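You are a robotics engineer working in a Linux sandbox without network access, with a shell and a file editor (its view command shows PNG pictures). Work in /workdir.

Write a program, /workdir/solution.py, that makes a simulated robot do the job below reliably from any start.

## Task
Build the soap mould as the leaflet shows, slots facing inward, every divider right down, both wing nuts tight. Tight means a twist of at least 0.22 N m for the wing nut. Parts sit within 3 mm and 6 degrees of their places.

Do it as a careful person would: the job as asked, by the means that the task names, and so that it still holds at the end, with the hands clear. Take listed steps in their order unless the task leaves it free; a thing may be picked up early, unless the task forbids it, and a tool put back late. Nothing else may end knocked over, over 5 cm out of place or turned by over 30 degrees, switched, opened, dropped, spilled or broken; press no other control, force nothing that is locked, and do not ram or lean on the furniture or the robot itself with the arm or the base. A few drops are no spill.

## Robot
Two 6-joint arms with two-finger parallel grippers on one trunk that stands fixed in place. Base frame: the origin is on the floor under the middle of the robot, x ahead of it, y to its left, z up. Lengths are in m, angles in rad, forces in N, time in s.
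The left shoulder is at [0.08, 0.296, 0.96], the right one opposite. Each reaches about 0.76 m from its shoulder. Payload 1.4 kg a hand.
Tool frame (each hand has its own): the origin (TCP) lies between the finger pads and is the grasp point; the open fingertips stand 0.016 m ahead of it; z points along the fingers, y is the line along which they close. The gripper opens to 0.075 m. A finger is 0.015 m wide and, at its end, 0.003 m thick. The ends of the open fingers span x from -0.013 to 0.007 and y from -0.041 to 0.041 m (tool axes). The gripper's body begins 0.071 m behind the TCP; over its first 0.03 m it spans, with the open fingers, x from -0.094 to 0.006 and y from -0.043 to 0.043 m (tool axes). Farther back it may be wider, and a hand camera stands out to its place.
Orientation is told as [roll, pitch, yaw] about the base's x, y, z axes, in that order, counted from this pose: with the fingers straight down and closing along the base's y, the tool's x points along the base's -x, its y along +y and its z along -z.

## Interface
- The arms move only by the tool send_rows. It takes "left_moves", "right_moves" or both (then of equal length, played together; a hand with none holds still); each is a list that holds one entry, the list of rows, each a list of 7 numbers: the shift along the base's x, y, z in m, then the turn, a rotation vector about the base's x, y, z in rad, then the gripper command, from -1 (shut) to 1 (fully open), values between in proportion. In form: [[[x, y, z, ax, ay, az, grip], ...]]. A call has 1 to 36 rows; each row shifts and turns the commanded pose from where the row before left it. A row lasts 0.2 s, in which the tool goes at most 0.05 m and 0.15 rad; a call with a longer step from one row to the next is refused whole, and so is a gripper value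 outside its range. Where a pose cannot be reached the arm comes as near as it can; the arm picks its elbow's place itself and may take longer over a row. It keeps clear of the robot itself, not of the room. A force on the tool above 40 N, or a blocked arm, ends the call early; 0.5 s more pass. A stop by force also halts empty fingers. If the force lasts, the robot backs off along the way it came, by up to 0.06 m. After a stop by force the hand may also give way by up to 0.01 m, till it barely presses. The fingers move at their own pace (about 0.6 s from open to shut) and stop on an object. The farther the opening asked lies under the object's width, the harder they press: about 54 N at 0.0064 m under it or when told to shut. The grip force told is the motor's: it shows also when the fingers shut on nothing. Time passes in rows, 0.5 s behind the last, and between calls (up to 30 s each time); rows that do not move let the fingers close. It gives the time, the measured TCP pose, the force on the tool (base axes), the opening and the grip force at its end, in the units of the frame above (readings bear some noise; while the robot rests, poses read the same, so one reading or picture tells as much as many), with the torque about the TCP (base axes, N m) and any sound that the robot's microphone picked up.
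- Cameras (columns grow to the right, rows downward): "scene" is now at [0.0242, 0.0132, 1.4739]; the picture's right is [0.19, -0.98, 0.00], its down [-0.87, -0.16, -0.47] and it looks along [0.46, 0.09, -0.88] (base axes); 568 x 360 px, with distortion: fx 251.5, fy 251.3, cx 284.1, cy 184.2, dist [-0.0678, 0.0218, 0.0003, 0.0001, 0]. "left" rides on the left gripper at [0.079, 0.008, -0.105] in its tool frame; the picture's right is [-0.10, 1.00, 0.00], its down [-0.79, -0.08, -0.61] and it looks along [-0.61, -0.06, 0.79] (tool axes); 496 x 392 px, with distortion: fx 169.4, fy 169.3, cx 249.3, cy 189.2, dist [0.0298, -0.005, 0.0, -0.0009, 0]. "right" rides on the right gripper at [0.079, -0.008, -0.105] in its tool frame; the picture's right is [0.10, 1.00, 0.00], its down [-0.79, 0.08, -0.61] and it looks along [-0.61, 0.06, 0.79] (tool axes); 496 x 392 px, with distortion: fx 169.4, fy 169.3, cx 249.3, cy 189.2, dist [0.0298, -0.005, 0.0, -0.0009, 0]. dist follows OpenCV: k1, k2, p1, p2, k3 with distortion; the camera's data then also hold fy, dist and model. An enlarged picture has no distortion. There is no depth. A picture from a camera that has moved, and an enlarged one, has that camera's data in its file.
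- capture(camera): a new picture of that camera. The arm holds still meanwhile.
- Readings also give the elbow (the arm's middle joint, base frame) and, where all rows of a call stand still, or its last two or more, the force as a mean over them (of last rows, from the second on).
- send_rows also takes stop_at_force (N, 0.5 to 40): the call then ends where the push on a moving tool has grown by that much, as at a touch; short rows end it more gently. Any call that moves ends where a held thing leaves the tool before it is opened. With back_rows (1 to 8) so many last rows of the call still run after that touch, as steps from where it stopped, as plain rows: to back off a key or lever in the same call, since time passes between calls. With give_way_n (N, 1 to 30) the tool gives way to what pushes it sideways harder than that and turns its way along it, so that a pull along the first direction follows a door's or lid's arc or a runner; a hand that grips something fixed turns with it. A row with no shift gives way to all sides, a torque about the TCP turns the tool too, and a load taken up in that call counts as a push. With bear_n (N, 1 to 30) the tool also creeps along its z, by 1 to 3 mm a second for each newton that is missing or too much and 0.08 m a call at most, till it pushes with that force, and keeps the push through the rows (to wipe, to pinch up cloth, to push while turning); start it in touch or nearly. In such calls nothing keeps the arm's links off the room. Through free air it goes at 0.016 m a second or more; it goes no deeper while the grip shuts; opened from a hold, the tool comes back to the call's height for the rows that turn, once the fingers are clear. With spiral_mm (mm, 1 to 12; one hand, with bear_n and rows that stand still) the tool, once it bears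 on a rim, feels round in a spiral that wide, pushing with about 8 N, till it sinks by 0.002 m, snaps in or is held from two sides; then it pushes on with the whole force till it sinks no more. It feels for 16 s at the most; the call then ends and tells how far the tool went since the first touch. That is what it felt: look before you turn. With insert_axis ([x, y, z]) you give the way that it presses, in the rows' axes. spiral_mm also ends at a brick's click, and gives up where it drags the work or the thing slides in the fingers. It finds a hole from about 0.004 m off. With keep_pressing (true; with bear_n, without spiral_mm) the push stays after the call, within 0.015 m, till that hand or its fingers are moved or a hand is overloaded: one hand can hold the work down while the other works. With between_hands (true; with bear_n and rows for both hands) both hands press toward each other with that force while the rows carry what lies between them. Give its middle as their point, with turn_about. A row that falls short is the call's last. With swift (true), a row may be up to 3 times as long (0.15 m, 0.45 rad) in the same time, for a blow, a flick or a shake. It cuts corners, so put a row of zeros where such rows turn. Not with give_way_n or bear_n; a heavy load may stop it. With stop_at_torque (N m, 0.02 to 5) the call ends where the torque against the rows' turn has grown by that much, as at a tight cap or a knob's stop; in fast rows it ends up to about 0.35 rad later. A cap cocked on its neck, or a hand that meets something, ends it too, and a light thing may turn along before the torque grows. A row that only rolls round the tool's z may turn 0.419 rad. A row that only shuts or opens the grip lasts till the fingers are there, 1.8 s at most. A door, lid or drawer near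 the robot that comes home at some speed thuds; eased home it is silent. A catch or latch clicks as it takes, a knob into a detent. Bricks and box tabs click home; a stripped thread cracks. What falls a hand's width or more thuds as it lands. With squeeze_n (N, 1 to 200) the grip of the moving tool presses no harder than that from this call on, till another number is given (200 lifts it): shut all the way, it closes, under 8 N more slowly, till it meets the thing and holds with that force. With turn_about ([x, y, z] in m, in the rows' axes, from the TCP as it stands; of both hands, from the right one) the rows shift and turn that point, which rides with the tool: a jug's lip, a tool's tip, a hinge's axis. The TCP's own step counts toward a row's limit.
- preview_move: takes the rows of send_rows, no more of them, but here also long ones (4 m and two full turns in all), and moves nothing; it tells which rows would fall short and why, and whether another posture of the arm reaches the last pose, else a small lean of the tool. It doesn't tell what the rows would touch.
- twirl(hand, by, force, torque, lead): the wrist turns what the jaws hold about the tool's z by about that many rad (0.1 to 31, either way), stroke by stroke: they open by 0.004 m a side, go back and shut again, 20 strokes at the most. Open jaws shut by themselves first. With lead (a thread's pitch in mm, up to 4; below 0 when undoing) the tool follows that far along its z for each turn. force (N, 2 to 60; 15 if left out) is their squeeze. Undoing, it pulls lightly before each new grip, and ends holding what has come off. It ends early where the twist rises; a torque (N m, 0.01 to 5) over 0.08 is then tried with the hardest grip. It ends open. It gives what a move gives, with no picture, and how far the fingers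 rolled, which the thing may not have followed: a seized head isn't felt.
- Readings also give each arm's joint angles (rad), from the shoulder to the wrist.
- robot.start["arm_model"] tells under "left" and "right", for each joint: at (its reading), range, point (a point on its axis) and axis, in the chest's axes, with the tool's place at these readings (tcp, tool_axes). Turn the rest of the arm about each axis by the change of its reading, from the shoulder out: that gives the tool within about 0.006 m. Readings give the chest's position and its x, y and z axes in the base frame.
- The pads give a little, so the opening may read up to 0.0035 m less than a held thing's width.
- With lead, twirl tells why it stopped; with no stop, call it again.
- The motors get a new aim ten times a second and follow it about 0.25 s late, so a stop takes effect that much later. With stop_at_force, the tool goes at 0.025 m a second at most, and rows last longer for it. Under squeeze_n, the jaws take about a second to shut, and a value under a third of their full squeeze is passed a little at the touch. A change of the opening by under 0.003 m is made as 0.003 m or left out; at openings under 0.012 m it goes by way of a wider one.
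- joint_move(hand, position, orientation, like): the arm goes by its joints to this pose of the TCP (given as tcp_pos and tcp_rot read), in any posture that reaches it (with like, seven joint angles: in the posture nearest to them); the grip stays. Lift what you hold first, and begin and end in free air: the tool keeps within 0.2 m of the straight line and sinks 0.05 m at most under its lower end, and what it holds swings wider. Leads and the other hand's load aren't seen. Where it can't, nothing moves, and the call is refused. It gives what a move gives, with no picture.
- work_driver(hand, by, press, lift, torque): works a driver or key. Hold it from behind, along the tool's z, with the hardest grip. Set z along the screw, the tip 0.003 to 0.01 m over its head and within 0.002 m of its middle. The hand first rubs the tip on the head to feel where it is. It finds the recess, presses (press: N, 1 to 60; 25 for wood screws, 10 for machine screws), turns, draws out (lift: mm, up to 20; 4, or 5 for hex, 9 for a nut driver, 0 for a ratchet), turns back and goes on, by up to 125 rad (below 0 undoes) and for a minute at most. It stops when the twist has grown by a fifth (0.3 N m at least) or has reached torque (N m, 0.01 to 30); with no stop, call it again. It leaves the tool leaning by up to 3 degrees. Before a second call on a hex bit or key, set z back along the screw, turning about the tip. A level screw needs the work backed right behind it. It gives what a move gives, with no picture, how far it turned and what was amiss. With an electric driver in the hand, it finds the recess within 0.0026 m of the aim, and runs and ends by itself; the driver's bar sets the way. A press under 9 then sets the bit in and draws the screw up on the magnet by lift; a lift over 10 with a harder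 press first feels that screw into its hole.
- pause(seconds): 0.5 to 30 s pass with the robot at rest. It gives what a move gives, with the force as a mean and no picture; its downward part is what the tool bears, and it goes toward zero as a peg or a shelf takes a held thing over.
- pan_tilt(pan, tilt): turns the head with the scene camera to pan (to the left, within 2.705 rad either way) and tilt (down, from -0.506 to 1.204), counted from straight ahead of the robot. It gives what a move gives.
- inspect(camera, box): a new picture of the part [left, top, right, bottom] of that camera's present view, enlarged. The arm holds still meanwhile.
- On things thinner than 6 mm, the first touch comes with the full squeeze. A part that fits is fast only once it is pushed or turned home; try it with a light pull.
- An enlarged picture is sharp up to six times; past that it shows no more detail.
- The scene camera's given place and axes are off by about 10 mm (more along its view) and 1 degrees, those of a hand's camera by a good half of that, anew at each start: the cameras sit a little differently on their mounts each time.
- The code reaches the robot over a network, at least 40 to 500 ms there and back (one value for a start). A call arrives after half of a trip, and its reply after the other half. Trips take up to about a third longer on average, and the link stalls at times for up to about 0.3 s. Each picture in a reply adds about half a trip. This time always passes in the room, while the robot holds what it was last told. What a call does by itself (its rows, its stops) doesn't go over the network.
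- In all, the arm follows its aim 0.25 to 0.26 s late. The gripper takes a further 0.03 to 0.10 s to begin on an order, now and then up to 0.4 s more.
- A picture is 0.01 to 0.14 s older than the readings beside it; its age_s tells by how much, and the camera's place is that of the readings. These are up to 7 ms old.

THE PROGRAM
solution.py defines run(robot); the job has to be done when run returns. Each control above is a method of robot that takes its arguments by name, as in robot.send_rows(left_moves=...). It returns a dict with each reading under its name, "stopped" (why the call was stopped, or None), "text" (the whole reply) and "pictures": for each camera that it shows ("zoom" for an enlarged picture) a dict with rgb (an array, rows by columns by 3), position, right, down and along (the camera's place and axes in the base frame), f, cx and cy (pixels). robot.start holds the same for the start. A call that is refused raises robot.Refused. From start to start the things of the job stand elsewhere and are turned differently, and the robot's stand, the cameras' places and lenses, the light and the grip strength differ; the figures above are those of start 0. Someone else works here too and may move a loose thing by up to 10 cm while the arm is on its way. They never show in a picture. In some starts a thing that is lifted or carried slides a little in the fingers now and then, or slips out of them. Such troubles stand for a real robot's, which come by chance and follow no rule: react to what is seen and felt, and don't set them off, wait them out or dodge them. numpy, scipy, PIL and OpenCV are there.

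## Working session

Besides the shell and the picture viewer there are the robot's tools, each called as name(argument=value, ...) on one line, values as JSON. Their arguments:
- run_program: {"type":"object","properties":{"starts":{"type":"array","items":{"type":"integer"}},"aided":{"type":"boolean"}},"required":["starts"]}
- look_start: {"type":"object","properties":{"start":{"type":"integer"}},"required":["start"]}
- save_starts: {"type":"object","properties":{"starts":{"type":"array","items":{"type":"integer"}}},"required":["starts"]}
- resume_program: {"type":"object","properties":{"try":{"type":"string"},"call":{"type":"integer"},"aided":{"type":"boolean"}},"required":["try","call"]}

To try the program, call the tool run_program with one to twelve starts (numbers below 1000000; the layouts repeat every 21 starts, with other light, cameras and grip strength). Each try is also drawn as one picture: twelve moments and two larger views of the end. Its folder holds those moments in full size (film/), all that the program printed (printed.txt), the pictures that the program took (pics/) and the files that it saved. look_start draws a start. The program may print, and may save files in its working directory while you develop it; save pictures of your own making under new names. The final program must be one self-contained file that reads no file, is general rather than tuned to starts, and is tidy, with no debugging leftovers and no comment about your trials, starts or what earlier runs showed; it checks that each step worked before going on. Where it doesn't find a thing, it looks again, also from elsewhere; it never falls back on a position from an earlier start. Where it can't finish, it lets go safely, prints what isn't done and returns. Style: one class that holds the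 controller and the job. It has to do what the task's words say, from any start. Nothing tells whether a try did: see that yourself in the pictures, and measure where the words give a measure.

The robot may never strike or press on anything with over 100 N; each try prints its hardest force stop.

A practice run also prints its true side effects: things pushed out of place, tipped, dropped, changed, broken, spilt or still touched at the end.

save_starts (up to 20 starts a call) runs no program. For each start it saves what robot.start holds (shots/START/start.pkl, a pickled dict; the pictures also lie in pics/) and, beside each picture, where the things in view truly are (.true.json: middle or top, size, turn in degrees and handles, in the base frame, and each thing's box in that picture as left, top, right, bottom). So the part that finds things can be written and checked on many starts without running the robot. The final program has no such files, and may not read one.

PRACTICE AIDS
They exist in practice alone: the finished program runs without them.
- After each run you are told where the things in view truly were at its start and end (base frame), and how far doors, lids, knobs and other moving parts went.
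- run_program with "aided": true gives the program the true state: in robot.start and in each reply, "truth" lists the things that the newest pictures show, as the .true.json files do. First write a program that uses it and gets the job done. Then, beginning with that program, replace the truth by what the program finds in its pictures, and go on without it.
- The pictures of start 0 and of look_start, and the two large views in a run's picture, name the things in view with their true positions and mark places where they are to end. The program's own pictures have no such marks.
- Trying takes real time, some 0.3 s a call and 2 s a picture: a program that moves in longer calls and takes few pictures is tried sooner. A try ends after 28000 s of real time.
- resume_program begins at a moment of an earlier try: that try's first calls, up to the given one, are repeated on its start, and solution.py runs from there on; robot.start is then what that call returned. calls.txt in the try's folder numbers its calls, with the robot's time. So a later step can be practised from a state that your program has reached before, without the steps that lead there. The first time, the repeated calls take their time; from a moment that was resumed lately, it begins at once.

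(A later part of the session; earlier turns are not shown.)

```bash
cd /workdir && cat src/f_find.py src/g_plan.py src/h_hand.py
```

```text
    def add_part(self, shape, frame=np.eye(4), on=None):
        """on is the part that carries this one; guesses are the poses it may have until it has been examined."""
        part = Record(number=len(self.parts), shape=shape, pose=frame, on=on, held=None, guesses=[], done=False)
        self.parts.append(part)
        return part

    def group(self, part):
        """The part that stands on the table under this one, or itself, followed by all that it carries."""
        root = part.on or part
        return [root] + [other for other in self.parts if other.on is root]

    def take_stock(self):
        """Calibrates the arms and finds everything on the table."""
        shots = self.survey()
        base = self.calibrate(shots)
        self.top, leaflet = map_table([(shot.view, self.camera_of(shot)) for shot in shots])
        self.ground = self.top & footprint(box(0, 0.8, -ASIDE, ASIDE, 0, 0))
        self.ground &= ~footprint(apply(leaflet, box(-0.21, 0.21, -0.095, 0.4, 0, 0)))
        known = [self.add_part(LEAFLET, leaflet), self.add_part(BASE, base)]
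        self.base, self.block = known[1], self.add_part(BLOCK)
        for shape, frame in RACK:
            self.add_part(shape, frame, self.block)
        for shape in (SIDE, SIDE, BAR, BAR, END, END, NUT, NUT):
            self.add_part(shape)
        self.search_table(shots, known)

    def search_table(self, shots, known):
        """Finds all but the known parts in the shots, and looks again from other places for any that are missing."""
        wanted = [self.group(part) for part in self.parts if not part.on and part not in known]
        for x in (0.4, 0.62, None):
            views = [(shot.view, self.camera_of(shot)) for shot in shots]
            missing = locate(views, self.top, self.ground, known, wanted)
            if not missing:
                return
            for arm, y in product(self.arms if x else [], (0.45, 0.25, 0.05)):
                point = np.array([x, y * arm.outward[0], TABLE])
                self.rest(self.other(arm))
                self.glide(arm, next(self.vantages(arm, point, 0.32, 0), FOLDED))
                shots.append(Record(arm=arm, angles=arm.angles, view=self.picture(arm)))
        raise Setback(f"a {missing[0][0].shape.name} is nowhere to be seen")

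    @staticmethod
    def body(part):
        slack = PLAY if part.on else FIXED
        if part.shape is NUT:
            slack = ON_THREAD if part.on else FIXED if part.pose[2, 2] > 0.7 else ROCKING
        return Record(shape=part.shape, pose=part.pose, held=False, slack=slack)

    def match(self, arm, views, group, doubt, reaches):
        """Fits a group of parts, which may have shifted on the table, and the hand's load to some views."""
        camera, centre = self.camera(arm), apply(group[0].pose, group[0].shape.middle)
        shifts = np.c_[np.eye(6)[:, :2] * doubt[0], np.r_[np.cross(UP, camera[:3, 3] - centre), UP] * doubt[1]]
        bodies = [self.body(part) for part in group]
        if arm.load:
            bodies.append(Record(shape=arm.load.shape, pose=inv(arm.mount) @ arm.load.held, held=True, slack=IN_HAND))
        near = [thing for thing in self.things(*(self.parts[part.number] for part in group))
                if norm(thing[1][:3, 3] - centre) < 0.25]
        covers = [(shape, inv(camera) @ frame) for shape, frame in near + self.hand(self.tool(arm), arm.width)[:1]]
        result = fit(views, camera, STEADY + shifts @ shifts.T, bodies, covers, reaches)
        change = camera @ inv(result.camera)
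        result.shift = about(centre, UP * turn_of(change), (apply(change, centre) - centre) * (1, 1, 0))
        result.fix, result.bodies = result.shift @ inv(change), bodies
        result.view, result.covers = views[-1], covers
        return result

    def accept(self, arm, group, result):
        """Takes a match for true: what is level in it goes to the parts, the rest corrects the arm."""
        for part, body in zip(group, result.bodies):
            part.pose = result.shift @ body.pose
        arm.fix = result.fix @ arm.fix
        if arm.load:
            arm.load.held = arm.mount @ result.bodies[-1].pose

    def look(self, arm, part, *spots, doubt=(4 * MM, 1.5 * DEG)):
        """Measures a part that is about where it was, with its group and the load. Says whether it was there.

        Each of the spots, which are sets of points, gets an enlarged picture.
        """
        group, views = self.group(part), []
        for points in spots or [apply(part.pose, part.shape.at)]:
            points = apply(inv(self.camera(arm)), points)
            spread = doubt[0] / np.median(norm(points, axis=1))
            views.append(self.picture(arm, points, 6 + 2 * spread * arm.lens.f))
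        result = self.match(arm, views, group, doubt, narrowing(2.5 * spread * views[-1].f))
        REPORT(self, arm, 'look', part, result)
        if not made_out([body for body, member in zip(result.bodies, group) if part in (member, member.on)]):
            return None
        self.accept(arm, group, result)
        return result

    def go_and_see(self, part, distance, aside=0.0, slant=20 * DEG):
        """Brings the nearer hand's camera over a part. Returns that arm."""
        point = apply(part.pose, part.shape.middle)
        arm = min(self.arms, key=lambda each: norm(point - each.chain.points[0]))
        radial, things = np.arctan2(*(point - arm.chain.points[0])[1::-1]), self.things()
        arm.fix, arm.opening = np.eye(4), WIDE_OPEN
        for posture in self.vantages(arm, point, distance, radial + aside, slant):
            if self.room(self.hand(forward(arm.chain, posture), WIDE_OPEN), things) >= 0.03:
                self.travel(arm, posture)
                return arm
        raise Setback(f"there is no place to look at the {part.shape.name} from")

    def examine(self, part):
        """Settles from close by how a part lies, out of its guesses and their look-alikes."""
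        group, shape = self.group(part), part.shape
        layout = [inv(group[0].pose) @ member.pose for member in group]
        for aside in (0, 45 * DEG, -45 * DEG):
            arm = self.go_and_see(part, 0.17 + 0.5 * shape.high[0], aside)
            guesses = part.guesses or [part.pose]
            for margin, yaws in ((0.02, shape.yaws), (0.004, shape.yaws[:2])):
                points = np.vstack([apply(inv(self.camera(arm)) @ member.pose, member.shape.at) for member in group])
                distance = np.median(norm(points, axis=1))
                view = self.picture(arm, points, 6 + margin * arm.lens.f / distance)
                results = []
                for guess, yaw in product(guesses, yaws):
                    frame = about(apply(guess, shape.middle), UP * yaw) @ guess
                    trial = [Record(**vars(member) | dict(pose=frame @ place)) for member, place in zip(group, layout)]
                    results.append(self.match(arm, [view], trial, (margin / 2, 8 * margin),
                                              narrowing(margin * view.f / distance)))
                results.sort(key=lambda result: -sum(body.score for body in result.bodies))
                DEBUG('  scores', np.array([sum(body.score for body in result.bodies) for result in results[:8]]))
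                REPORT(self, arm, 'examine', part, results[0])
                if not made_out(results[0].bodies):
                    break
                self.accept(arm, group, results[0])
                guesses = [result.shift @ result.bodies[0].pose for result in results[:2]]
            else:
                part.guesses = []
                return
        raise Setback(f"the {shape.name} is not where it seemed to be")

    # -------------------------------------------------------------- planning

    def effort(self, arm, tools):
        """How awkward it is to come down on each tool pose; infinite out of reach."""
        room = np.minimum(inverse(arm.chain, tools)[1], inverse(arm.chain, raised(tools, 0.06))[1])
        return np.where(room > 0.04, 0.15 / room.clip(0.04, 0.5) + 3 * (1 + tools[..., 2, 2]), np.inf)

    def cheapest(self, arm, tools, extra, openings, things):
        """In each column of a table of tool poses the best one that is in reach and free: its cost and its row."""
        table = self.effort(arm, tools) + extra
        costs, rows = np.full(len(openings), np.inf), np.zeros(len(openings), int)
        for column, opening in enumerate(openings):
            for row in np.argsort(table[:, column])[:4]:
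                if table[row, column] < costs[column] and table[row, column] < costs.min() + 6:
                    room = self.room(self.hand(tools[row, column], opening), things, 0.015)
                    cost = table[row, column] + 6 * (1 - room / 0.015) ** 2
                    if room > 1.2 * MM and cost < costs[column]:
                        costs[column], rows[column] = cost, row
        return costs, rows

    def spots(self, part, rests):
        """Free places on the table for a part in the given rests, and a cost for each."""
        blocked = ~self.ground | self.reserved
        for shape, frame in self.things(part):
            blocked |= footprint(apply(frame, shape.corners), 0.025 * (shape is BASE))
        space = cv2.distanceTransform((~blocked).astype(np.uint8), cv2.DIST_L2, 5) * CELL
        x, y, yaw = (a.ravel() for a in np.meshgrid(np.arange(0.24, 0.57, 0.03), np.arange(-0.54, 0.55, 0.03),
                                                    np.arange(12) * 30 * DEG))
        places = pose(np.c_[x, y, 0 * x + TABLE], turn(np.outer(yaw, UP)))
        length = part.shape.high[0]
        gaps = np.min([space[cells_of(places[:, :3, 3] + along * places[:, :3, 0])]
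                       for along in np.linspace(-length, length, 11)], 0) - np.ptp(apply(rests[0], part.shape.corners)[:, 1]) / 2
        costs = 2 * norm(places[:, :2, 3] - part.pose[:2, 3], axis=1) + 30 * (0.05 - gaps).clip(0) + 3 * np.abs(x - 0.38)
        costs += 20 * (np.min([norm(places[:, :2, 3] - arm.chain.points[0, :2], axis=1) for arm in self.arms], 0) - 0.42).clip(0)
        free = gaps > 0.02
        return np.concatenate([places[free] @ rest for rest in rests]), np.tile(costs[free], len(rests))

    def plan(self, part, goals, extra=0.0):
        """Chooses the arm and the grasp that take a part to one of the goals, or else to a handier place.

        extra is a cost for each arm, goal and grasp.
        """
        grasps = part.shape.grasps
        tools, costs = np.array([grasp.tool for grasp in grasps]), np.array([grasp.cost for grasp in grasps])
        wide, narrow = [grasp.opening for grasp in grasps], [grasp.width + RELEASE for grasp in grasps]
        things = self.things(part)
        slops = [(yaw, roll) for yaw, roll in SLOPS if not part.on or abs(yaw) <= 20 and abs(roll) <= 8]
        tips = apply(part.pose, (tools @ (0, 0, 0.01, 1))[:, :3])
        spins = [turn_of(turn(UP * yaw * DEG) @ turn(part.pose[:3, 0] * roll * DEG)) for yaw, roll in slops]
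        if part.shape is NUT:  # the jaws stay level on a nut that has rolled
            slops, spins = slops[:1], [np.cross(part.pose[:3, 0], unit(part.pose[:3, 0] * (1, 1, 0)))]
        approaches = np.array([[about(tip, spin) for tip in tips] for spin in spins]) @ part.pose @ tools
        lowest = (approaches[..., 2, :] @ np.array([(-0.0047, 0, 0.016, 1), (0.007, 0, 0.016, 1)]).T).min(-1)
        approaches[..., 2, 3] += (TABLE - lowest).clip(0, 4 * MM)
        penalty = np.array([[(abs(yaw) / 15 + abs(roll) / 8) + 2 * bool(yaw or roll)] for yaw, roll in slops])
        picks = [self.cheapest(arm, approaches, costs + penalty, wide, things) for arm in self.arms]

        def best(frames, puts):
            totals = np.array([pick[0] + put[0] for pick, put in zip(picks, puts)])
            side, column = np.unravel_index(totals.argmin(), totals.shape)
            row = picks[side][1][column]
            return Record(cost=totals.min(), arm=self.arms[side], grasp=grasps[column], column=column, index=puts[side][1][column],
                          goal=frames[puts[side][1][column]], slop=slops[row],
                          approach=inv(part.pose) @ approaches[row, column], direct=frames is goals)

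        puts = [self.cheapest(arm, goals[:, None] @ tools, costs + more, narrow, things)
                for arm, more in zip(self.arms, np.broadcast_to(extra, (2, len(goals), len(grasps))))]
        plans = [best(goals, puts)]
        if plans[0].cost > 3 + np.min(extra):
            upright = part.pose[2, 2] > 0.7 or part.shape is not NUT
            frames, detours = self.spots(part, [np.eye(4)] if upright else NUT.rests[:1])
            table = frames[:, None] @ tools
            onward = np.min([(self.effort(arm, table) + put[0]).min(1) for arm, put in zip(self.arms, puts)], 0)
            plans.append(best(frames, [self.cheapest(arm, table, (detours + onward + 2)[:, None], narrow, things)
                                       for arm in self.arms]))
        plan = min(plans, key=lambda entry: entry.cost)
        DEBUG('plan', part.shape.name, np.array([p.cost for p in plans]), plan.arm.side, 'slop', plan.slop, 'tip', plan.grasp.tool[:3, 3] * 1e3,
              'tilt', [round(np.arcsin(-(T @ plan.grasp.tool)[2, 0]) / DEG) for T in (part.pose, plan.goal)], 'to', plan.goal[:3, 3] * 1e3, round(yaw_of(plan.goal) / DEG))
        if plan.cost == np.inf:
            raise Setback(f"the {part.shape.name} is out of reach")
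        return plan

    # -------------------------------------------------------------- handling

    def approach(self, arm, part, tool, opening, sink=0.0):
        """Brings the open jaws round a part, to a tool pose in its frame, looking twice on the way down."""
        arm.opening = opening
        self.travel(arm, inverse(arm.chain, raised(part.pose @ tool, 0.055))[0])
        tip = apply(part.pose @ tool, (0, 0, 0.016))
        over = apply(part.pose, part.shape.corners)[:, 2].max() - tip[2] + 0.008
        for doubt in ((6 * MM, 2 * DEG), (2 * MM, 1 * DEG)):
            if not self.look(arm, part, doubt=doubt):
                raise Setback(f"the {part.shape.name} is no longer in its place")
            if doubt[0] > 2 * MM:
                self.settle(arm, raised(part.pose @ tool, over), within=2 * MM)
        self.settle(arm, part.pose @ tool, within=1.5 * MM, tries=2)
        if sink:
            self.slide(arm, raised(part.pose @ tool, -sink), pace=0.1, shiver=0.7)
        miss = gap(self.tool(arm), part.pose @ tool)
        DEBUG('  approach miss', dev(inv(part.pose @ tool) @ self.tool(arm)), arm.force)
        if norm(miss[:3]) > 6 * MM + sink:
            raise Setback(f"the jaws did not get round the {part.shape.name}")

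    def pick(self, plan, part):
        arm, grasp = plan.arm, plan.grasp
        self.approach(arm, part, plan.approach, WIDE_OPEN if max(map(abs, plan.slop)) > 20 else grasp.opening,
                      grasp.sink)
        self.grip(arm, 0, squeeze_n=20 if grasp.sink else 200)
< truncated lines 241-278 >
...ithdraw(arm, lift)

    def put_down(self, arm, frame):
        """Sets the load on the table."""
        part = arm.load
        self.travel(arm, inverse(arm.chain, raised(frame @ inv(part.held), 0.05))[0])
        self.check_load(arm)
        self.settle(arm, raised(frame @ inv(part.held), 0.008), within=2 * MM)
        self.slide(arm, raised(frame @ inv(part.held), -0.007), pace=0.15, shiver=0.7)
        DEBUG('  put', dev(inv(frame) @ self.tool(arm) @ part.held), arm.force)
        self.let_go(arm)
        rest = max(part.shape.rests, key=lambda entry: entry[2, :3] @ part.pose[2, :3])
        place = part.pose @ inv(rest)
        part.pose = level(*place[:2, 3], TABLE, yaw_of(place)) @ rest
        if not self.look(arm, part):
            raise Setback(f"the {part.shape.name} did not stay as it was set down")

    def lay_down(self, arm):
        """Sets the load on any free place that its grasp allows, upright if it can be."""
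        part = arm.load
        for rests in ([np.eye(4)], part.shape.rests):
            frames, costs = self.spots(part, rests)
            cost, row = self.cheapest(arm, (frames @ inv(part.held))[:, None], costs[:, None], [arm.width + RELEASE], self.things())
            if cost[0] < np.inf:
                return self.put_down(arm, frames[row[0]])
        raise Setback(f"there is no place for the {part.shape.name}")

    def fetch(self, part, goals, extra=0.0):
        """Gets a part into a hand that can take it to one of the goals. Returns the plan for that."""
        for arm in [each for each in self.arms if each.load is part]:
            tools = (goals @ inv(part.held))[:, None]
            costs = np.broadcast_to(extra, (2, len(goals), len(part.shape.grasps)))[self.arms.index(arm)]
            cost, row = self.cheapest(arm, tools, costs[:, part.grasp, None], [arm.width + RELEASE], self.things())
            part.chances -= 1
            if cost[0] < np.inf and part.chances >= 0:
                return Record(arm=arm, index=row[0], goal=goals[row[0]])
            self.lay_down(arm)
        for _ in range(4):
            if self.group(part)[0].guesses:
                self.examine(self.group(part)[0])
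            plan = self.plan(part, goals, extra)
            self.pick(plan, part)
            if plan.direct:
                return plan
            self.put_down(plan.arm, plan.goal)
        raise Setback(f"no grasp takes the {part.shape.name} to its place")

    def set_aside(self, part):
        """Moves a part to a free place; a nut is stood up on the way."""
        leans = [turn([angle * DEG, 0, 0]) for angle in ((-22, 22) if part.shape is NUT else (0,))]
        rests = [pose(-UP * (part.shape.corners @ lean[2]).min(), lean) for lean in leans]
        frames, costs = self.spots(part, rests)
        plan = self.fetch(part, frames, costs[:, None])
        self.put_down(plan.arm, plan.goal)

    # -------------------------------------------------------------- the base

    def choose_way(self):
        """Poses that lead the base, clear of the dividers' block, to where both arms can work all over it."""
        start, rack = self.base.pose, self.group(self.block)
        blocked = np.any([footprint(apply(part.pose, part.shape.corners)) for part in rack], 0)
        space = cv2.distanceTransform((~blocked).astype(np.uint8), cv2.DIST_L2, 5) * CELL
        yaw = yaw_of(start) + wrap(np.pi / 2 - yaw_of(start), np.pi)
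        rim, ways = BASE.at[BASE.at[:, 2] < 5 * MM], []
        loose = [apply(part.pose, part.shape.corners) for part in self.parts if part.shape in LOOSE and not part.on]
        for x, y in product(np.arange(0.35, 0.5, 0.01), np.arange(-0.06, 0.13, 0.02)):
            end = np.array([x, y, yaw])
            if not self.top[cells_of(apply(level(x, y, TABLE, yaw), 1.08 * rim))].all():
                continue
            first = np.r_[start[:2, 3], yaw_of(start)]
            for bend, via in enumerate(((first + end) / 2, (x, first[1], yaw), (first[0], y, yaw))):
                way = [level(a, b, TABLE, c) for a, b, c in np.r_[np.linspace(first, via, 12), np.linspace(via, end, 12)]]
                gaps = np.array([space[cells_of(apply(frame, rim))].min() for frame in way])
                tight = (min(0.04, gaps[0]) - gaps.min()).clip(0) + (0.04 - gaps[-1]).clip(0)
                swept = np.concatenate([apply(frame, 1.25 * rim[::8]) for frame in way])
                inside = hull_planes(np.vstack([swept - UP, swept + UP]))[None]
                in_the_way = sum(depth_in(inside, corners).max() > 0 for corners in loose)
                ways.append((2 * x + abs(y) + 0.02 * bool(bend) + 8 * tight + 0.04 * in_the_way, way))
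        if not ways:
            raise Setback("there is no room to work on the base")
        return min(ways, key=lambda entry: entry[0])[1]

    def drag(self, stud, shift):
        """Pulls the base along the table by one of its studs."""
        grasps = [grasp for grasp in BASE.grasps if grasp.tool[0, 3] * stud[0] > 0]
        tools = self.base.pose @ np.array([grasp.tool for grasp in grasps])
        options = []
        for arm, share in product(self.arms, (1, 0.6)):
            extra = self.effort(arm, pose(share * shift) @ tools) + [grasp.cost for grasp in grasps] + 8 * (1 - share)
            costs = self.cheapest(arm, tools[None], extra, [grasps[0].opening] * len(grasps), self.things())[0]
            options.append((costs.min(), arm, grasps[costs.argmin()], share))
        cost, arm, grasp, share = min(options, key=lambda entry: entry[0])
        if cost == np.inf:
            raise Setback("the base is out of reach")
        self.approach(arm, self.base, grasp.tool, grasp.opening)
        self.grip(arm, 0, squeeze_n=200)
        if arm.width < 4 * MM:
            raise Setback("the jaws did not shut on the stud")
        start, before = self.tool(arm), self.base.pose
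        self.slide(arm, moved(start, share * shift + 0.01 * unit(shift)), pace=0.25)
        done = (self.tool(arm) - start)[:3, 3] * (1, 1, 0)
        DEBUG('  dragged', arm.side, shift * 1e3, done * 1e3, arm.force)
        self.let_go(arm, 0.075)
        lever = 1.8 * before[:3, :3] @ stud
        spin = np.arctan2(np.cross(lever, done)[2], lever @ (lever + done))
        self.base.pose = about(apply(before, stud), UP * spin, done) @ before
        if not self.look(arm, self.base, doubt=(15 * MM, 6 * DEG)):
            raise Setback("the base is not where it was pulled to")
        DEBUG('  spin', spin / DEG, wrap(yaw_of(self.base.pose) - yaw_of(before)) / DEG)

    def bring_base(self):
        """Clears the way and draws the base within good reach."""
        way = self.choose_way()
        self.reserved = np.any([footprint(apply(frame, BASE.corners), 0.025) for frame in way], 0)
        for part in self.parts:
            if part.shape in LOOSE and not part.on and (self.reserved & footprint(apply(part.pose, part.shape.corners))).any():
                self.set_aside(part)
        studs = np.array([seat[:3, 3] for seat in NUT.seats])
        track = np.array([apply(frame, studs) for frame in way])
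        for _ in range(30):
            shifts = track - apply(self.base.pose, studs)
            lengths = norm(shifts, axis=2).max(1)
            DEBUG('base', self.base.pose[:2, 3] * 1e3, yaw_of(self.base.pose) / DEG, 'left', lengths[-1])
            if lengths[-1] < 0.015:
                self.reserved, self.base.done, self.workplace = False, True, self.base.pose
                return
            ahead = shifts[np.flatnonzero(lengths <= max(0.075, lengths.min() + 0.02))[-1]]
            pull = norm(ahead, axis=1) + 0.3 * (ahead * unit(studs * (1, 0, 0) @ self.base.pose[:3, :3].T)).sum(1)
            self.drag(studs[pull.argmax()], ahead[pull.argmax()])
        raise Setback("the base would not come nearer")

    # -------------------------------------------------------------- fitting the parts

    def watch(self, arm, seat):
        """Brings the other hand to where its camera sees the load's way into a seat from the side."""
        other, part = self.other(arm), arm.load
        goal = self.base.pose @ seat
        point = apply(goal, part.shape.middle + UP * part.shape.drop / 2)
        radial = np.arctan2(*(point - other.chain.points[0])[1::-1])
        low, high = (self.hand(raised(goal @ inv(part.held), height), arm.width, part) for height in (0, 0.1))
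        bones = np.vstack([skeleton(arm.chain, self.solve(arm, hand[0][1])[0]) for hand in (low, high)])
        other.fix, other.opening, options = np.eye(4), WIDE_OPEN, []
        for posture in self.vantages(other, point, 0.3, radial, 54 * DEG):
            tool = forward(other.chain, posture)
            hand = self.hand(tool, WIDE_OPEN)
            if (cdist(skeleton(other.chain, posture), bones).min() > ELBOW_ROOM
                    and self.room(hand, low + high, 0.05) >= 0.05 and self.room(hand, self.things()) >= 0.03):
                back = inv(tool @ other.mount)
                scene = [(shape, back @ frame) for shape, frame in self.things() + low + hand[:1]]
                seen = edges_in_sight(part.shape, back @ goal, scene)[0]
                options.append((len(seen) * norm(unit(point - inv(back)[:3, 3])[:2]) ** 2, posture))
                if len(options) == 12:
                    break
        if not options:
            raise Setback(f"there is no place to watch the {part.shape.name} from")
        self.travel(other, max(options, key=lambda option: option[0])[1], alone=False)
        DEBUG('  watch', np.array([o[0] for o in options]).round(), self.camera(other)[:3, 3], (self.posture(other) - max(options, key=lambda option: option[0])[1]) / DEG)

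    def side_view(self, arm, part):
        """Measures with the other hand's camera how high and how level a part is over the base."""
        other = self.other(arm)
        camera, frame = self.camera(other), self.tool(arm) @ part.held if arm.load else part.pose
        bodies = [self.body(each) for each in self.group(self.base) if each is not part]
        bodies.append(Record(shape=part.shape, pose=frame, held=False, slack=SINKING))
        hands = self.hand(self.tool(arm), arm.width) + self.hand(self.tool(other), other.width)[:1]
        covers = [(shape, inv(camera) @ place) for shape, place in hands]
        points = np.vstack([apply(frame, part.shape.corners), apply(self.base.pose, BASE.corners)])
        view = self.picture(other, apply(inv(camera), points), 6)
        result = fit([view], camera, ROUGH / 9, bodies, covers, narrowing(0.04 * view.f))
        result.view, result.covers, result.bodies, result.shift, result.fix = view, covers, bodies, np.eye(4), np.eye(4); REPORT(self, other, 'side', part, result); DEBUG('   change', dev(inv(frame) @ bodies[-1].pose))
        if not made_out(bodies[:-1]) or bodies[-1].support < 20:
            raise Setback(f"the {part.shape.name} cannot be made out over the base")
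        other.fix = result.camera @ inv(camera) @ other.fix
        if arm.load:
            part.held = inv(self.tool(arm)) @ bodies[-1].pose
        return bodies[-1].pose

    def over_seat(self, arm, seat, height, aside=(0, 0)):
        """The tool's pose that has the load at a height over its seat."""
        return self.base.pose @ seat @ pose((*aside, height)) @ inv(arm.load.held)

    def sight_seat(self, arm, seat, doubt):
        """Measures the load and its seat through the holding hand's camera, the end under the camera closely."""
        part = arm.load
        points = np.vstack([apply(frame, part.shape.at) for frame in (self.base.pose @ seat, self.tool(arm) @ part.held)])
        _, down, along = apply(inv(self.camera(arm)), points).T
        nearest = points[down / along < (down / along).min() + 0.25]
        spots = [points, nearest] if doubt[0] < 3 * MM else [np.vstack([points, apply(self.base.pose, BASE.corners)])]
        if not self.look(arm, self.base, *spots, doubt=doubt):
            raise Setback("the base is no longer in its place")

    def height_over(self, arm, part, seat):
        """How far the part's higher end is from being right down."""
        frame = inv(self.base.pose @ seat) @ self.side_view(arm, part)
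        DEBUG('  at', dev(frame), arm.force)
        return frame[2, 3] + abs(frame[2, 0]) * part.shape.high[0]

    def line_up(self, arm, seat):
        """Brings the load over its seat, which is a pose in the base's frame."""
        self.travel(arm, inverse(arm.chain, self.over_seat(arm, seat, max(arm.load.shape.drop + 0.025, 0.05)))[0])
        self.check_load(arm)
        self.sight_seat(arm, seat, (6 * MM, 2 * DEG))

    def feel_in(self, arm, seat, rim, radius):
        """Sets the load lightly on a rim at a height over its seat, and circles there so that it drops in."""
        self.settle(arm, self.over_seat(arm, seat, rim + 0.005))
        self.sight_seat(arm, seat, (2 * MM, 0.7 * DEG))
        self.settle(arm, self.over_seat(arm, seat, rim + 0.0015), within=0.9 * MM)
        DEBUG('  from', dev(inv(self.base.pose @ seat) @ self.tool(arm) @ arm.load.held))
        circling = [self.over_seat(arm, seat, rim - 0.004, radius * np.sin(k * np.pi / 24) * np.array([np.cos(k), np.sin(k)]))
                    for k in range(24 if radius else 1)]
        self.slide(arm, *circling, self.over_seat(arm, seat, rim - 0.009), pace=0.05, shiver=1)

    def insert(self, arm, seat):
        """Lowers the load into its seat and lets go once it is right down."""
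        part, rim = arm.load, arm.load.shape.drop
        self.line_up(arm, seat)
        self.watch(arm, seat)
        self.side_view(arm, part)
        for radius in FEELING:
            self.feel_in(arm, seat, rim, radius)
            if self.height_over(arm, part, seat) < rim - 2.2 * MM:
                self.slide(arm, self.over_seat(arm, seat, -0.008), pace=0.12, shiver=1, stop_at_force=15)
                rim = self.height_over(arm, part, seat)
                if rim < 1.5 * MM:
                    break
        else:
            raise Setback(f"the {part.shape.name} would not go in")
        self.let_go(arm)
        part.pose, part.on = self.base.pose @ seat, self.base
        if (height := self.height_over(arm, part, seat)) > 1.8 * MM:
            part.pose = raised(part.pose, height)
            raise Setback(f"the {part.shape.name} did not stay right down")

    def free_seats(self, part):
        placed = [inv(self.base.pose) @ other.pose for other in self.group(self.base)
                  if other.shape is part.shape and other is not part]
        return [seat for seat in part.shape.seats if all(norm((seat - frame)[:2, 3]) > 0.025 for frame in placed)]

    def fit_in(self, part):
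        """Puts a part into one of the free seats."""
        seats = self.free_seats(part)
        if part.shape not in (SIDE, END):
            seats += [seat @ level(0, 0, 0, np.pi) for seat in seats]
        plan = self.fetch(part, self.base.pose @ np.array(seats))
        self.insert(plan.arm, seats[plan.index])
        part.done = True
```

```bash
cd /workdir && cat src/i_nut.py src/j_job.py src/z_run.py x/dbg.py x/e9.py s.py lib.py ed.py d.py dm.py
```

```text
    # -------------------------------------------------------------- the wing nuts

    def turning(self, seat, height, yaws, tool=TURNING[0].tool):
        """The tool's poses on a nut at a height over its seat, for each of some yaws."""
        return self.base.pose @ seat @ pose(UP * height, turn(np.outer(yaws, UP))) @ tool

    def stands(self, seats):
        """For each arm and nut's seat: the effort of a stroke, the arm, and the seat turned to face that arm."""
        for arm, seat in product(self.arms, seats):
            x, y, _ = seat[:3, 3] - apply(inv(self.base.pose), arm.chain.points[0])
            facing = level(*seat[:3, 3], np.arctan2(y, x))
            yield self.effort(arm, self.turning(facing, 0, STROKE)).max(), arm, facing

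    def nut_state(self, arm, part, seat):
        """A nut's height over its seat and its yaw there."""
        frame = inv(self.base.pose @ seat) @ (self.tool(arm) @ part.held if arm.load else part.pose)
        return frame[2, 3], yaw_of(frame)

    def start_nut(self, part):
        """Stands a nut up, takes it by its boss and slips it on a free stud. Returns the arm and the seat."""
        for _ in range(5):
            if part.guesses:
                self.examine(part)
            if part.pose[2, 2] > 0.7 or part.held is not None:
                break
            self.set_aside(part)
        else:
            raise Setback("the wing nut would not stand up")
        goals = list(product(self.stands(self.free_seats(part)), (0, np.pi)))
        extra = np.full((2, len(goals), len(NUT.grasps)), np.inf)
        for k, ((effort, arm, _), _) in enumerate(goals):
            extra[self.arms.index(arm), k, -len(TURNING):] = effort
        plan = self.fetch(part, np.array([self.base.pose @ stand[2] @ level(0, 0, 0, flip) for stand, flip in goals]), extra)
        _, arm, seat = goals[plan.index][0]
        part.held = part.held @ level(0, 0, 0, np.pi * (part.held[0, 0] > 0))
        start = seat @ level(0, 0, 0, STROKE[0])
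        self.line_up(arm, start)
        for radius in FEELING:
            self.feel_in(arm, start, NUT.drop, radius)
            if self.nut_state(arm, part, seat)[0] < NUT.drop - 4.5 * MM:
                part.on = self.base
                return arm, seat
            self.check_load(arm)
        raise Setback("the wing nut would not go on its stud")

    def take_nut(self, arm, part, seat):
        """Turns the open jaws back round a nut on its stud and shuts them on it."""
        def state():
            height, yaw = self.nut_state(arm, part, seat)
            return max(height, 2 * MM), wrap(yaw - 15 * DEG, np.pi) + 15 * DEG

        now = yaw_of(inv(self.base.pose @ seat) @ self.tool(arm) @ inv(TURNING[0].tool))
        height, yaw = state()
        self.slide(arm, *self.turning(seat, height + 0.007, np.linspace(now, yaw, 9)))
        if not self.look(arm, part, apply(part.pose, box(*[-0.02, 0.02] * 3)), doubt=(2.5 * MM, 1 * DEG)):
            raise Setback("the wing nut is not on its stud")
        height, yaw = state()
        self.settle(arm, self.turning(seat, height, [yaw])[0])
        self.grip(arm, 0, squeeze_n=200)
        DEBUG('  nut', round(height * 1e3, 2), round(yaw / DEG), 'width', arm.width)
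        if abs(arm.width - TURNING[0].width + 1 * MM) > 2.5 * MM:
            raise Setback("the jaws did not shut on the wing nut")
        part.held, arm.load = inv(self.tool(arm)) @ self.base.pose @ seat @ level(0, 0, height, yaw), part

    def twist(self, arm):
        """The mean torque against a clockwise turn, with the hand at rest."""
        readings = []
        for _ in range(3):
            self.send(arm, [arm.aim] * 2)
            readings.append(arm.torque[2])
        return np.mean(readings)

    def stroke(self, arm, seat, idle):
        """Turns the held nut by up to half a turn. Says whether it is tight; idle collects the free torques."""
        part = arm.load
        height, yaw = self.nut_state(arm, part, seat)
        way = self.turning(seat, height - 0.003, np.linspace(yaw, STROKE[-1], 13)[1:], inv(part.held))
        if not self.slide(arm, *way, pace=0.7 if height > 3.5 * MM else 0.25, stop_at_torque=0.15):
            idle.append(arm.torque[2])
            return False
        friction, start = np.clip(np.median(idle), 0.04, 0.15), self.base.pose
        for step in np.arange(self.nut_state(arm, part, seat)[1], STROKE[-1], -8 * DEG):
            self.slide(arm, *self.turning(seat, height, [step - 8 * DEG], inv(part.held)), pace=0.2)
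            twist = self.twist(arm) - friction
            DEBUG('  twist', round(step / DEG), round(twist, 3), 'friction', friction, 'lag', ((arm.aim - arm.angles) / DEG).round(1)[5])
            if twist > TIGHT + 0.02:
                self.look(arm, self.base, doubt=(4 * MM, 4 * DEG))
                spun = abs(wrap(yaw_of(self.base.pose) - yaw_of(start))) > 4 * DEG
                if twist > TIGHT + 0.12 or spun:
                    return height < 4 * MM
        return False

    def fasten(self, part):
        """Screws a nut down in strokes of half a turn until it is tight."""
        if part.on:
            seat = min(NUT.seats, key=lambda each: norm((self.base.pose @ each - part.pose)[:3, 3]))
            _, arm, seat = min(self.stands([seat]), key=lambda stand: stand[0])
            arm.opening = NUT_OPEN
            self.travel(arm, inverse(arm.chain, self.turning(seat, 0.06, [0])[0])[0])
            self.look(arm, self.base, doubt=(6 * MM, 2 * DEG))
        else:
            arm, seat = self.start_nut(part)
        idle = [0.08]
        for _ in range(24):
            if not arm.load:
                self.take_nut(arm, part, seat)
            part.done = self.stroke(arm, seat, idle)
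            frame = level(0, 0, *self.nut_state(arm, part, seat))
            self.release(arm, NUT_OPEN)
            part.pose = self.base.pose @ seat @ frame
            if part.done:
                return self.withdraw(arm)
        raise Setback("the wing nut would not go tight")

    # -------------------------------------------------------------- the whole job

    def free_hands(self):
        """After a setback: raises both hands clear. A part that is still well held stays in its hand."""
        for arm in self.arms:
            part = arm.load
            if part and not part.on and arm.width > arm.grasped - 2 * MM:
                self.withdraw(arm)
            elif self.tool(arm)[2, 3] < TABLE + 0.12:
                self.release(arm, min(arm.width + RELEASE, WIDE_OPEN))
                self.withdraw(arm)
            else:
                self.release(arm, WIDE_OPEN)

    def recover(self):
        """Finds out anew where everything is."""
        self.free_hands()
        known = [self.parts[0]] + [arm.load for arm in self.arms if arm.load]
        for arm in self.arms:
            self.rest(arm)
        self.search_table(self.survey(), known)
        self.examine(self.base)
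        if self.base.done and not any(part.shape is BAR for part in self.group(self.base)):
            self.base.done = norm(apply(self.base.pose, BASE.corners) - apply(self.workplace, BASE.corners), axis=1).max() < 0.04

    def work(self):
        """Goes through the leaflet's steps from wherever the job stands."""
        if self.parts:
            self.recover()
        else:
            self.take_stock()
        SAVE(self, 'stock')
        if not self.base.done:
            self.bring_base()
            SAVE(self, 'base')
        for shape in LOOSE:
            while left := [part for part in self.parts if part.shape is shape and not part.done]:
                part = min(left, key=lambda each: (each.on is not self.base, each.held is None, each.pose[0, 3]))
                (self.fasten if shape is NUT else self.fit_in)(part)
                SAVE(self, shape.name)

    def build(self):
        for _ in range(SETBACKS):
            try:
                self.work()
                break
            except (Setback, self.robot.Refused) as trouble:
                print(f"Setback: {trouble}.")
                TROUBLE(self)
        self.free_hands()
        for arm in self.arms:
            if arm.load:
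                self.lay_down(arm)
            self.rest(arm)
        left = [part.shape.name for part in self.parts if part.shape in LOOSE and not part.done]
        print("Not done: " + ", ".join(left) + "." if left else "The mould is built." if self.parts else "Nothing is done.")


def run(robot):
    MouldBuilder(robot).build()


import pickle,os,sys,time
np.set_printoptions(precision=2,suppress=True,linewidth=200)
DEBUG=print
_n=[0]; _calls=[0]; KEEP=[]
_SHAPES=dict(BASE=BASE,SIDE=SIDE,END=END,SPINE=SPINE,CROSS=CROSS,BAR=BAR,NUT=NUT,BLOCK=BLOCK,LEAFLET=LEAFLET)
def _name(S): return next((k for k,v in _SHAPES.items() if v is S),None)
def _draw(v,scene,res=None,text=None):
    img=v.image.clip(0,255).astype(np.uint8)
    for k,s in res.searches:
        S,T=scene[k]; uv=project(v,apply(T,S.at[s.index]))
        for p,c,t in zip(uv,s.counts,s.trust):
            if abs(p).max()<5000: cv2.circle(img,tuple(int(round(x*8)) for x in p),6,((0,255,0) if t>.05 else (255,0,0)) if c else ((0,200,255) if t>.05 else (0,0,255)),-1,cv2.LINE_AA,3)
    if text: cv2.putText(img,text,(3,14),0,0.5,(255,255,0),1,cv2.LINE_AA)
    return img
def dev(T): g=gap(np.eye(4),T); return np.r_[g[:3]*1e3,g[3:]/DEG].round(1)
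def REPORT(m,arm,what,part,r):
    os.makedirs('dbg',exist_ok=True); _n[0]+=1
    scene=[(b.shape,b.pose if b.held else inv(r.camera)@b.pose) for b in r.bodies]
    c=pose(apply(r.bodies[0].pose,r.bodies[0].shape.middle))
    print(f'#{_n[0]}',what,arm.side[0],_name(part.shape),f'z{r.view.f/arm.lens.f:.1f}',' '.join(f'{b.match:.2f}/{b.support:.0f}' for b in r.bodies),'shift',dev(inv(c)@r.shift@c)[[0,1,5]],'fix',dev(inv(c)@r.fix@c)[2:5],
          *(['held',dev(inv(arm.load.held)@arm.mount@r.bodies[-1].pose)] if arm.load else []))
    cv2.imwrite('dbg/%03d.jpg'%_n[0],_draw(r.view,scene,r,'%d %s %s'%(_n[0],what,_name(part.shape)))[...,::-1],[cv2.IMWRITE_JPEG_QUALITY,90])
    with open('dbg/%03d.pkl'%_n[0],'wb') as f: _P(f).dump(dict(what=what,image=r.view.image.round().clip(0,255).astype(np.uint8),f=r.view.f,centre=r.view.centre,scene=scene,camera=r.camera,
          covers=[(S if _name(S) else round(arm.width*1e3),T) for S,T in r.covers],held=[b.held for b in r.bodies]))
class _P(pickle.Pickler):
    def persistent_id(self,o): return _name(o) if isinstance(o,Record) else None
class _U(pickle.Unpickler):
    def persistent_load(self,k): return _SHAPES[k]
class Counted:
    def __init__(s,r): s.r=r; s.start=r.start; s.Refused=r.Refused
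    def __getattr__(s,k):
        def f(**kw): _calls[0]+=1; return getattr(s.r,k)(**kw)
        return f
def SAVE(m,name=''):
    d={k:v for k,v in vars(m).items() if k not in('robot','reply','recover')}
    with open(f'state{_calls[0]}.pkl','wb') as f: _P(f).dump((d,_calls[0]))
    print('== saved',name,'call',_calls[0],'t',m.reply['time'])
def TROUBLE(m):
    import traceback; print('  in',' > '.join(f.name for f in traceback.extract_tb(sys.exc_info()[2])),'call',_calls[0],'t',m.reply['time'])
    SAVE(m,'trouble')
    _troubles[0]+=1
    if _troubles[0]>=MAXT: raise SystemExit
_troubles=[0]; MAXT=3
def BEGIN(robot):
    """fresh builder, or the one saved at the moment this run resumes from"""
    robot=Counted(robot)
    if robot.start['time']<0.5: return MouldBuilder(robot),True
    m=MouldBuilder.__new__(MouldBuilder); d,_calls[0]=_U(open(open('/workdir/x/resume.txt').read().split()[0],'rb')).load()
    vars(m).update(d); m.robot=robot; m.note(robot.start); return m,False
def LAG(m,arm):
    g=gap(forward(arm.chain,arm.aim),forward(arm.chain,arm.angles)); t=[l for l in m.reply['text'].split('\n') if 'out of reach' in l]
    if norm(g[:3])>0.03 or t or (m.reply['stopped'] and 'torque' not in m.reply['stopped']):
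        print('  LAG call',_calls[0],arm.side,(g[:3]*1e3).round(),'q',(arm.aim/DEG).round(),m.reply['stopped'],t and t[0][t[0].find('('):][:120])
def run(robot):
    m,fresh=BEGIN(robot)
    if not fresh:
        for p in m.parts:
            if not hasattr(p,'done'): p.done=p is m.base or p.on is m.base
        rec=m.recover
        def once(): m.__dict__.pop('recover')
        if 'trouble' not in open('/workdir/x/resume.txt').read(): m.recover=once
    try: m.build()
    except SystemExit: print('gave up')
"""compact log: python3 s.py RUN [START] [pattern]"""
import sys,glob,re
for d in sorted(sum((glob.glob(f'runs/{int(r):03d}_start*') for r in (range(int(sys.argv[1].split('-')[0]),int(sys.argv[1].split('-')[-1])+1))),[])):
    L=open(d+'/printed.txt').read().split('\n'); out=[]; tries=0; picks=0; dr=0
    for l in L:
        if l.startswith('  from'): tries+=1
        if l.startswith('plan'): picks+=1
        if l.startswith('  dragged'): dr+=1
        m=re.match(r'== saved (.*) call (\d+)',l)
        if m:
            out.append(f"{''.join(w[0] for w in m[1].split())}{m[2]}:{picks}p{tries}t"+(f'{dr}d' if dr else '')); tries=picks=dr=0
        if l.startswith(('Setback','  in ','Not done','The mould','gave up','Nothing')) or 'Error' in l: out.append('\n    '+l[:170].replace('build > work > ','')+'\n    '*l.startswith('  in'))
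    print(d[5:],' '.join(out))
import pickle,inspect,glob
for _f in sorted(glob.glob('/workdir/src/[a-d]_*.py')): exec(compile(open(_f).read(),_f,'exec'))
np.set_printoptions(precision=2,suppress=True,linewidth=200)
def white(rgb):
    m=np.median(rgb[300:390,200:300].reshape(-1,3).astype(float),0); return (m[1]/m).astype(np.float32)
def gains_of(st,side): return white(pickle.load(open(f'/workdir/shots/{st}/start.pkl','rb'))['pictures'][side]['rgb'])
def sheet(ims,out,cols=4,sc=1):
    if sc!=1: ims=[cv2.resize(i,None,fx=sc,fy=sc,interpolation=cv2.INTER_AREA) for i in ims]
    cols=min(cols,len(ims))
    h=max(i.shape[0] for i in ims);w=max(i.shape[1] for i in ims); W=np.zeros((h*((len(ims)+cols-1)//cols),w*cols,3),np.uint8)
    for k,i in enumerate(ims): W[(k//cols)*h:(k//cols)*h+i.shape[0],(k%cols)*w:(k%cols)*w+i.shape[1]]=i
    cv2.imwrite(out,W[...,::-1])
COL=np.array([np.mean([c for b,c in enumerate([[0,130,0],[40,40,40],[255,255,255],[240,210,130],[150,60,20],[255,140,0],[150,0,255]]) if k>>b&1] or [[0,160,255]],0) for k in range(128)]).astype(np.uint8)
def draw(v,scene,covers=(),sc=1,text=None):
    img=cv2.resize(v.image.clip(0,255).astype(np.uint8),None,fx=sc,fy=sc,interpolation=cv2.INTER_CUBIC)
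    for S,T in scene:
        k,_,o=edges_in_sight(S,T,list(scene)+list(covers)); X=apply(T,S.at[k]); uv=(project(v,X)+.5)*sc-.5
        for p,oo,z in zip(uv,o,X[:,2]):
            if abs(p).max()<5000 and z>0.01: cv2.circle(img,tuple(int(round(x*8)) for x in p),5,(255,0,0) if oo else (0,80,255),-1,cv2.LINE_AA,3)
    if text: cv2.putText(img,text,(3,12),0,0.45,(255,255,0),1,cv2.LINE_AA)
    return img
def body(shape,T,slack=(1e-5,)*6,held=False): return Record(shape=shape,pose=T,slack=np.array(slack),held=held)
WIDE=np.diag([.02]*3+[.06]*3)**2
def coarse(v,S,T,rng=0.13):
    m=np.where(v.labels&S.colour>0,1,np.where(v.labels&GREY>0,0,-1)).astype(np.float32)
    R=int(v.f*rng); best=None
    for a in np.radians([-6,-3,0,3,6]):
        T1=moved(T,spin=unit(T[:3,3])*a)
        s=silhouette(v,S,T1).astype(np.float32); s=s-0.5*(cv2.dilate(s,np.ones((15,15)))-s)
        c=cv2.matchTemplate(cv2.copyMakeBorder(m,R,R,R,R,cv2.BORDER_CONSTANT,value=0),s,cv2.TM_CCORR)
        _,mx,_,loc=cv2.minMaxLoc(c)
        if best is None or mx>best[0]: best=(mx,T1,np.array(loc)-R)
    _,T1,d=best; c=np.clip(project(v,T1[:3,3]),0,v.size)
    a=unit(np.r_[(c-v.centre)/v.f,1]);b=unit(np.r_[(c+d-v.centre)/v.f,1])
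    return pose(axes=turn(np.cross(a,b)))@T1
def bundle(model,names,sets,par={},iters=4,reaches=(3,2,2),step=2.0,slack=(.02,)*3+(.06,)*3):
    """sets: list of [views,T(cam frame),covers(list or fn)]; model returns dict for make_shape"""
    par={**{k:p.default for k,p in inspect.signature(model).parameters.items()},**par}
    for it in range(iters):
        S=make_shape('x',**model(**par),step=step)
        def pts(m):
            so=m['solids']; P=[so[int(s)][int(a)]*(1-t)+so[int(s)][int(b)]*t for s,a,b,t in S.source]; a=np.arange(16)*np.pi/8
            for z,r,_ in m.get('rings',()): P+=list(np.c_[r*np.cos(a),r*np.sin(a),z+0*a])
            return np.array(P)/1e3
        dP=[(pts(model(**{**par,n:par[n]+0.1}))-S.at)/0.1 for n in names]
        A=np.eye(len(names))*0.5;B=np.zeros(len(names));rs=[]
        for st in sets:
            b=body(S,st[1],slack,True); res=fit(st[0],np.eye(4),WIDE,[b],st[2],reaches); st[1]=b.pose
            if not res.searches: continue
            J=np.vstack([np.c_[s.slopes[:,6:],np.array([(d[s.index]*s.slopes[:,6:9]).sum(1) for d in dP]).T] for _,s in res.searches])
            R=np.concatenate([s.miss for _,s in res.searches]);W=np.concatenate([s.trust for _,s in res.searches])
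            H=(J.T*W)@J;g=(J.T*W)@R; H[:6,:6]+=np.diag(1/np.square(slack))
            G=np.linalg.solve(H[:6,:6],H[:6,6:]); A+=H[6:,6:]-H[6:,:6]@G; B+=g[6:]-G.T@g[:6]; rs.append((np.sqrt((W*R*R).sum()/max(W.sum(),1e-6)),b.match))
        x=np.linalg.solve(A,B)
        for n,d in zip(names,x): par[n]=round(float(par[n]+d),2)
    print({n:par[n] for n in names},np.sqrt(np.diag(inv(A))).round(2)); rs=np.array(rs); print('rms',np.median(rs[:,0]).round(2),'match',np.sort(rs[:,1])[:12])
    return par,make_shape('x',**model(**par))
import json
def loadpic(f):
    d=json.load(open(f[:-4]+'.json')); d['rgb']=cv2.imread(f)[...,::-1].copy(); return d
def lab(v): return Record(**{**vars(v),'image':COL[v.labels]})

def drawres(v,scene,res,sc=2):
    img=cv2.resize(v.image.clip(0,255).astype(np.uint8),None,fx=sc,fy=sc,interpolation=cv2.INTER_CUBIC)
    for k,s in res.searches:
        if s.view is not v: continue
        S,T=scene[k]; uv=(project(v,apply(T,S.at[s.index]))+.5)*sc-.5
        for p,c,t in zip(uv,s.counts,s.trust): cv2.circle(img,tuple(int(round(x*8)) for x in p),6,((0,255,0) if t>.05 else (255,0,0)) if c else ((0,200,255) if t>.05 else (0,0,255)),-1,cv2.LINE_AA,3)
    return img

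def loadshots(n):
    d=pickle.load(open(f'/workdir/data/s{n}.pkl','rb')); out=[]
    for s in d['shots']:
        im=s['image'].astype(np.float32); out.append(Record(side=s['side'],camera=s['camera'],view=Record(image=im,labels=classify(im),f=s['f'],centre=s['centre'],size=np.array(im.shape[1::-1]))))
    return d['base'],out

SHAPES=dict(BASE=BASE,SIDE=SIDE,END=END,SPINE=SPINE,CROSS=CROSS,BAR=BAR,NUT=NUT,BLOCK=BLOCK,LEAFLET=LEAFLET)
class _U(pickle.Unpickler):
    def persistent_load(self,k): return SHAPES[k]
def loaddbg(run,start,k):
    d=_U(open(f'/workdir/runs/{run:03d}_start{start}/dbg/{k:03d}.pkl','rb')).load(); im=d['image'].astype(np.float32)
    d['view']=Record(image=im,labels=classify(im),f=d['f'],centre=d['centre'],size=np.array(im.shape[1::-1]))
    d['covers']=[(jaws(S) if isinstance(S,int) else S,T) for S,T in d['covers']]
    return Record(**d)
def rectify(v,T,xr,zr,y,res=0.2):
    """image of the plane y=const of a part at T (cam frame), mm"""
    X,Z=np.meshgrid(np.arange(*xr,res),np.arange(zr[1],zr[0],-res)); P=np.stack([X,0*X+y,Z],-1)*1e-3
    uv=project(v,apply(T,P)).astype(np.float32); return cv2.remap(v.image,uv[...,0],uv[...,1],cv2.INTER_CUBIC).clip(0,255).astype(np.uint8)
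def sub(f,*pairs):
    p='/workdir/src/'+f if '/' not in f else '/workdir/'+f
    s=open(p).read()
    for a,b in zip(pairs[::2],pairs[1::2]):
        if s.count(a)!=1: print('!!',f,s.count(a),'matches:',a[:70])
        s=s.replace(a,b)
    open(p,'w').write(s)
def between(f,a,b,new):
    p='/workdir/src/'+f if '/' not in f else '/workdir/'+f; s=open(p).read(); i=s.index(a); j=s.index(b,i+1) if b else len(s)
    open(p,'w').write(s[:i]+new+s[j:])
import sys,glob,cv2,numpy as np
run=glob.glob(f'runs/{int(sys.argv[1]):03d}_start{sys.argv[2]}')[0]; sc=float(sys.argv[3]); cols=int(sys.argv[4])
ims=[cv2.resize(cv2.imread(f'{run}/dbg/{int(k):03d}.jpg'),None,fx=sc,fy=sc,interpolation=cv2.INTER_AREA if sc<1 else cv2.INTER_CUBIC) for k in sys.argv[5:]]
cols=min(cols,len(ims)); h=max(i.shape[0] for i in ims);w=max(i.shape[1] for i in ims); W=np.zeros((h*((len(ims)+cols-1)//cols),w*cols,3),np.uint8)
for k,i in enumerate(ims): W[(k//cols)*h:(k//cols)*h+i.shape[0],(k%cols)*w:(k%cols)*w+i.shape[1]]=i
cv2.imwrite('v/m.png',W); print(W.shape)
"""montage over runs: python3 dm.py scale cols run:start:id ..."""
import sys,cv2,numpy as np
sc=float(sys.argv[1]); cols=int(sys.argv[2]); ims=[]
for a in sys.argv[3:]:
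    r,s,*ks=a.split(':')
    ims+=[cv2.resize(cv2.imread(f'runs/{int(r):03d}_start{s}/dbg/{int(k):03d}.jpg'),None,fx=sc,fy=sc,interpolation=cv2.INTER_AREA if sc<1 else cv2.INTER_CUBIC) for k in ks]
cols=min(cols,len(ims)); h=max(i.shape[0] for i in ims);w=max(i.shape[1] for i in ims); W=np.zeros((h*((len(ims)+cols-1)//cols),w*cols,3),np.uint8)
for k,i in enumerate(ims): W[(k//cols)*h:(k//cols)*h+i.shape[0],(k%cols)*w:(k%cols)*w+i.shape[1]]=i
cv2.imwrite('v/m.png',W); print(W.shape)
```

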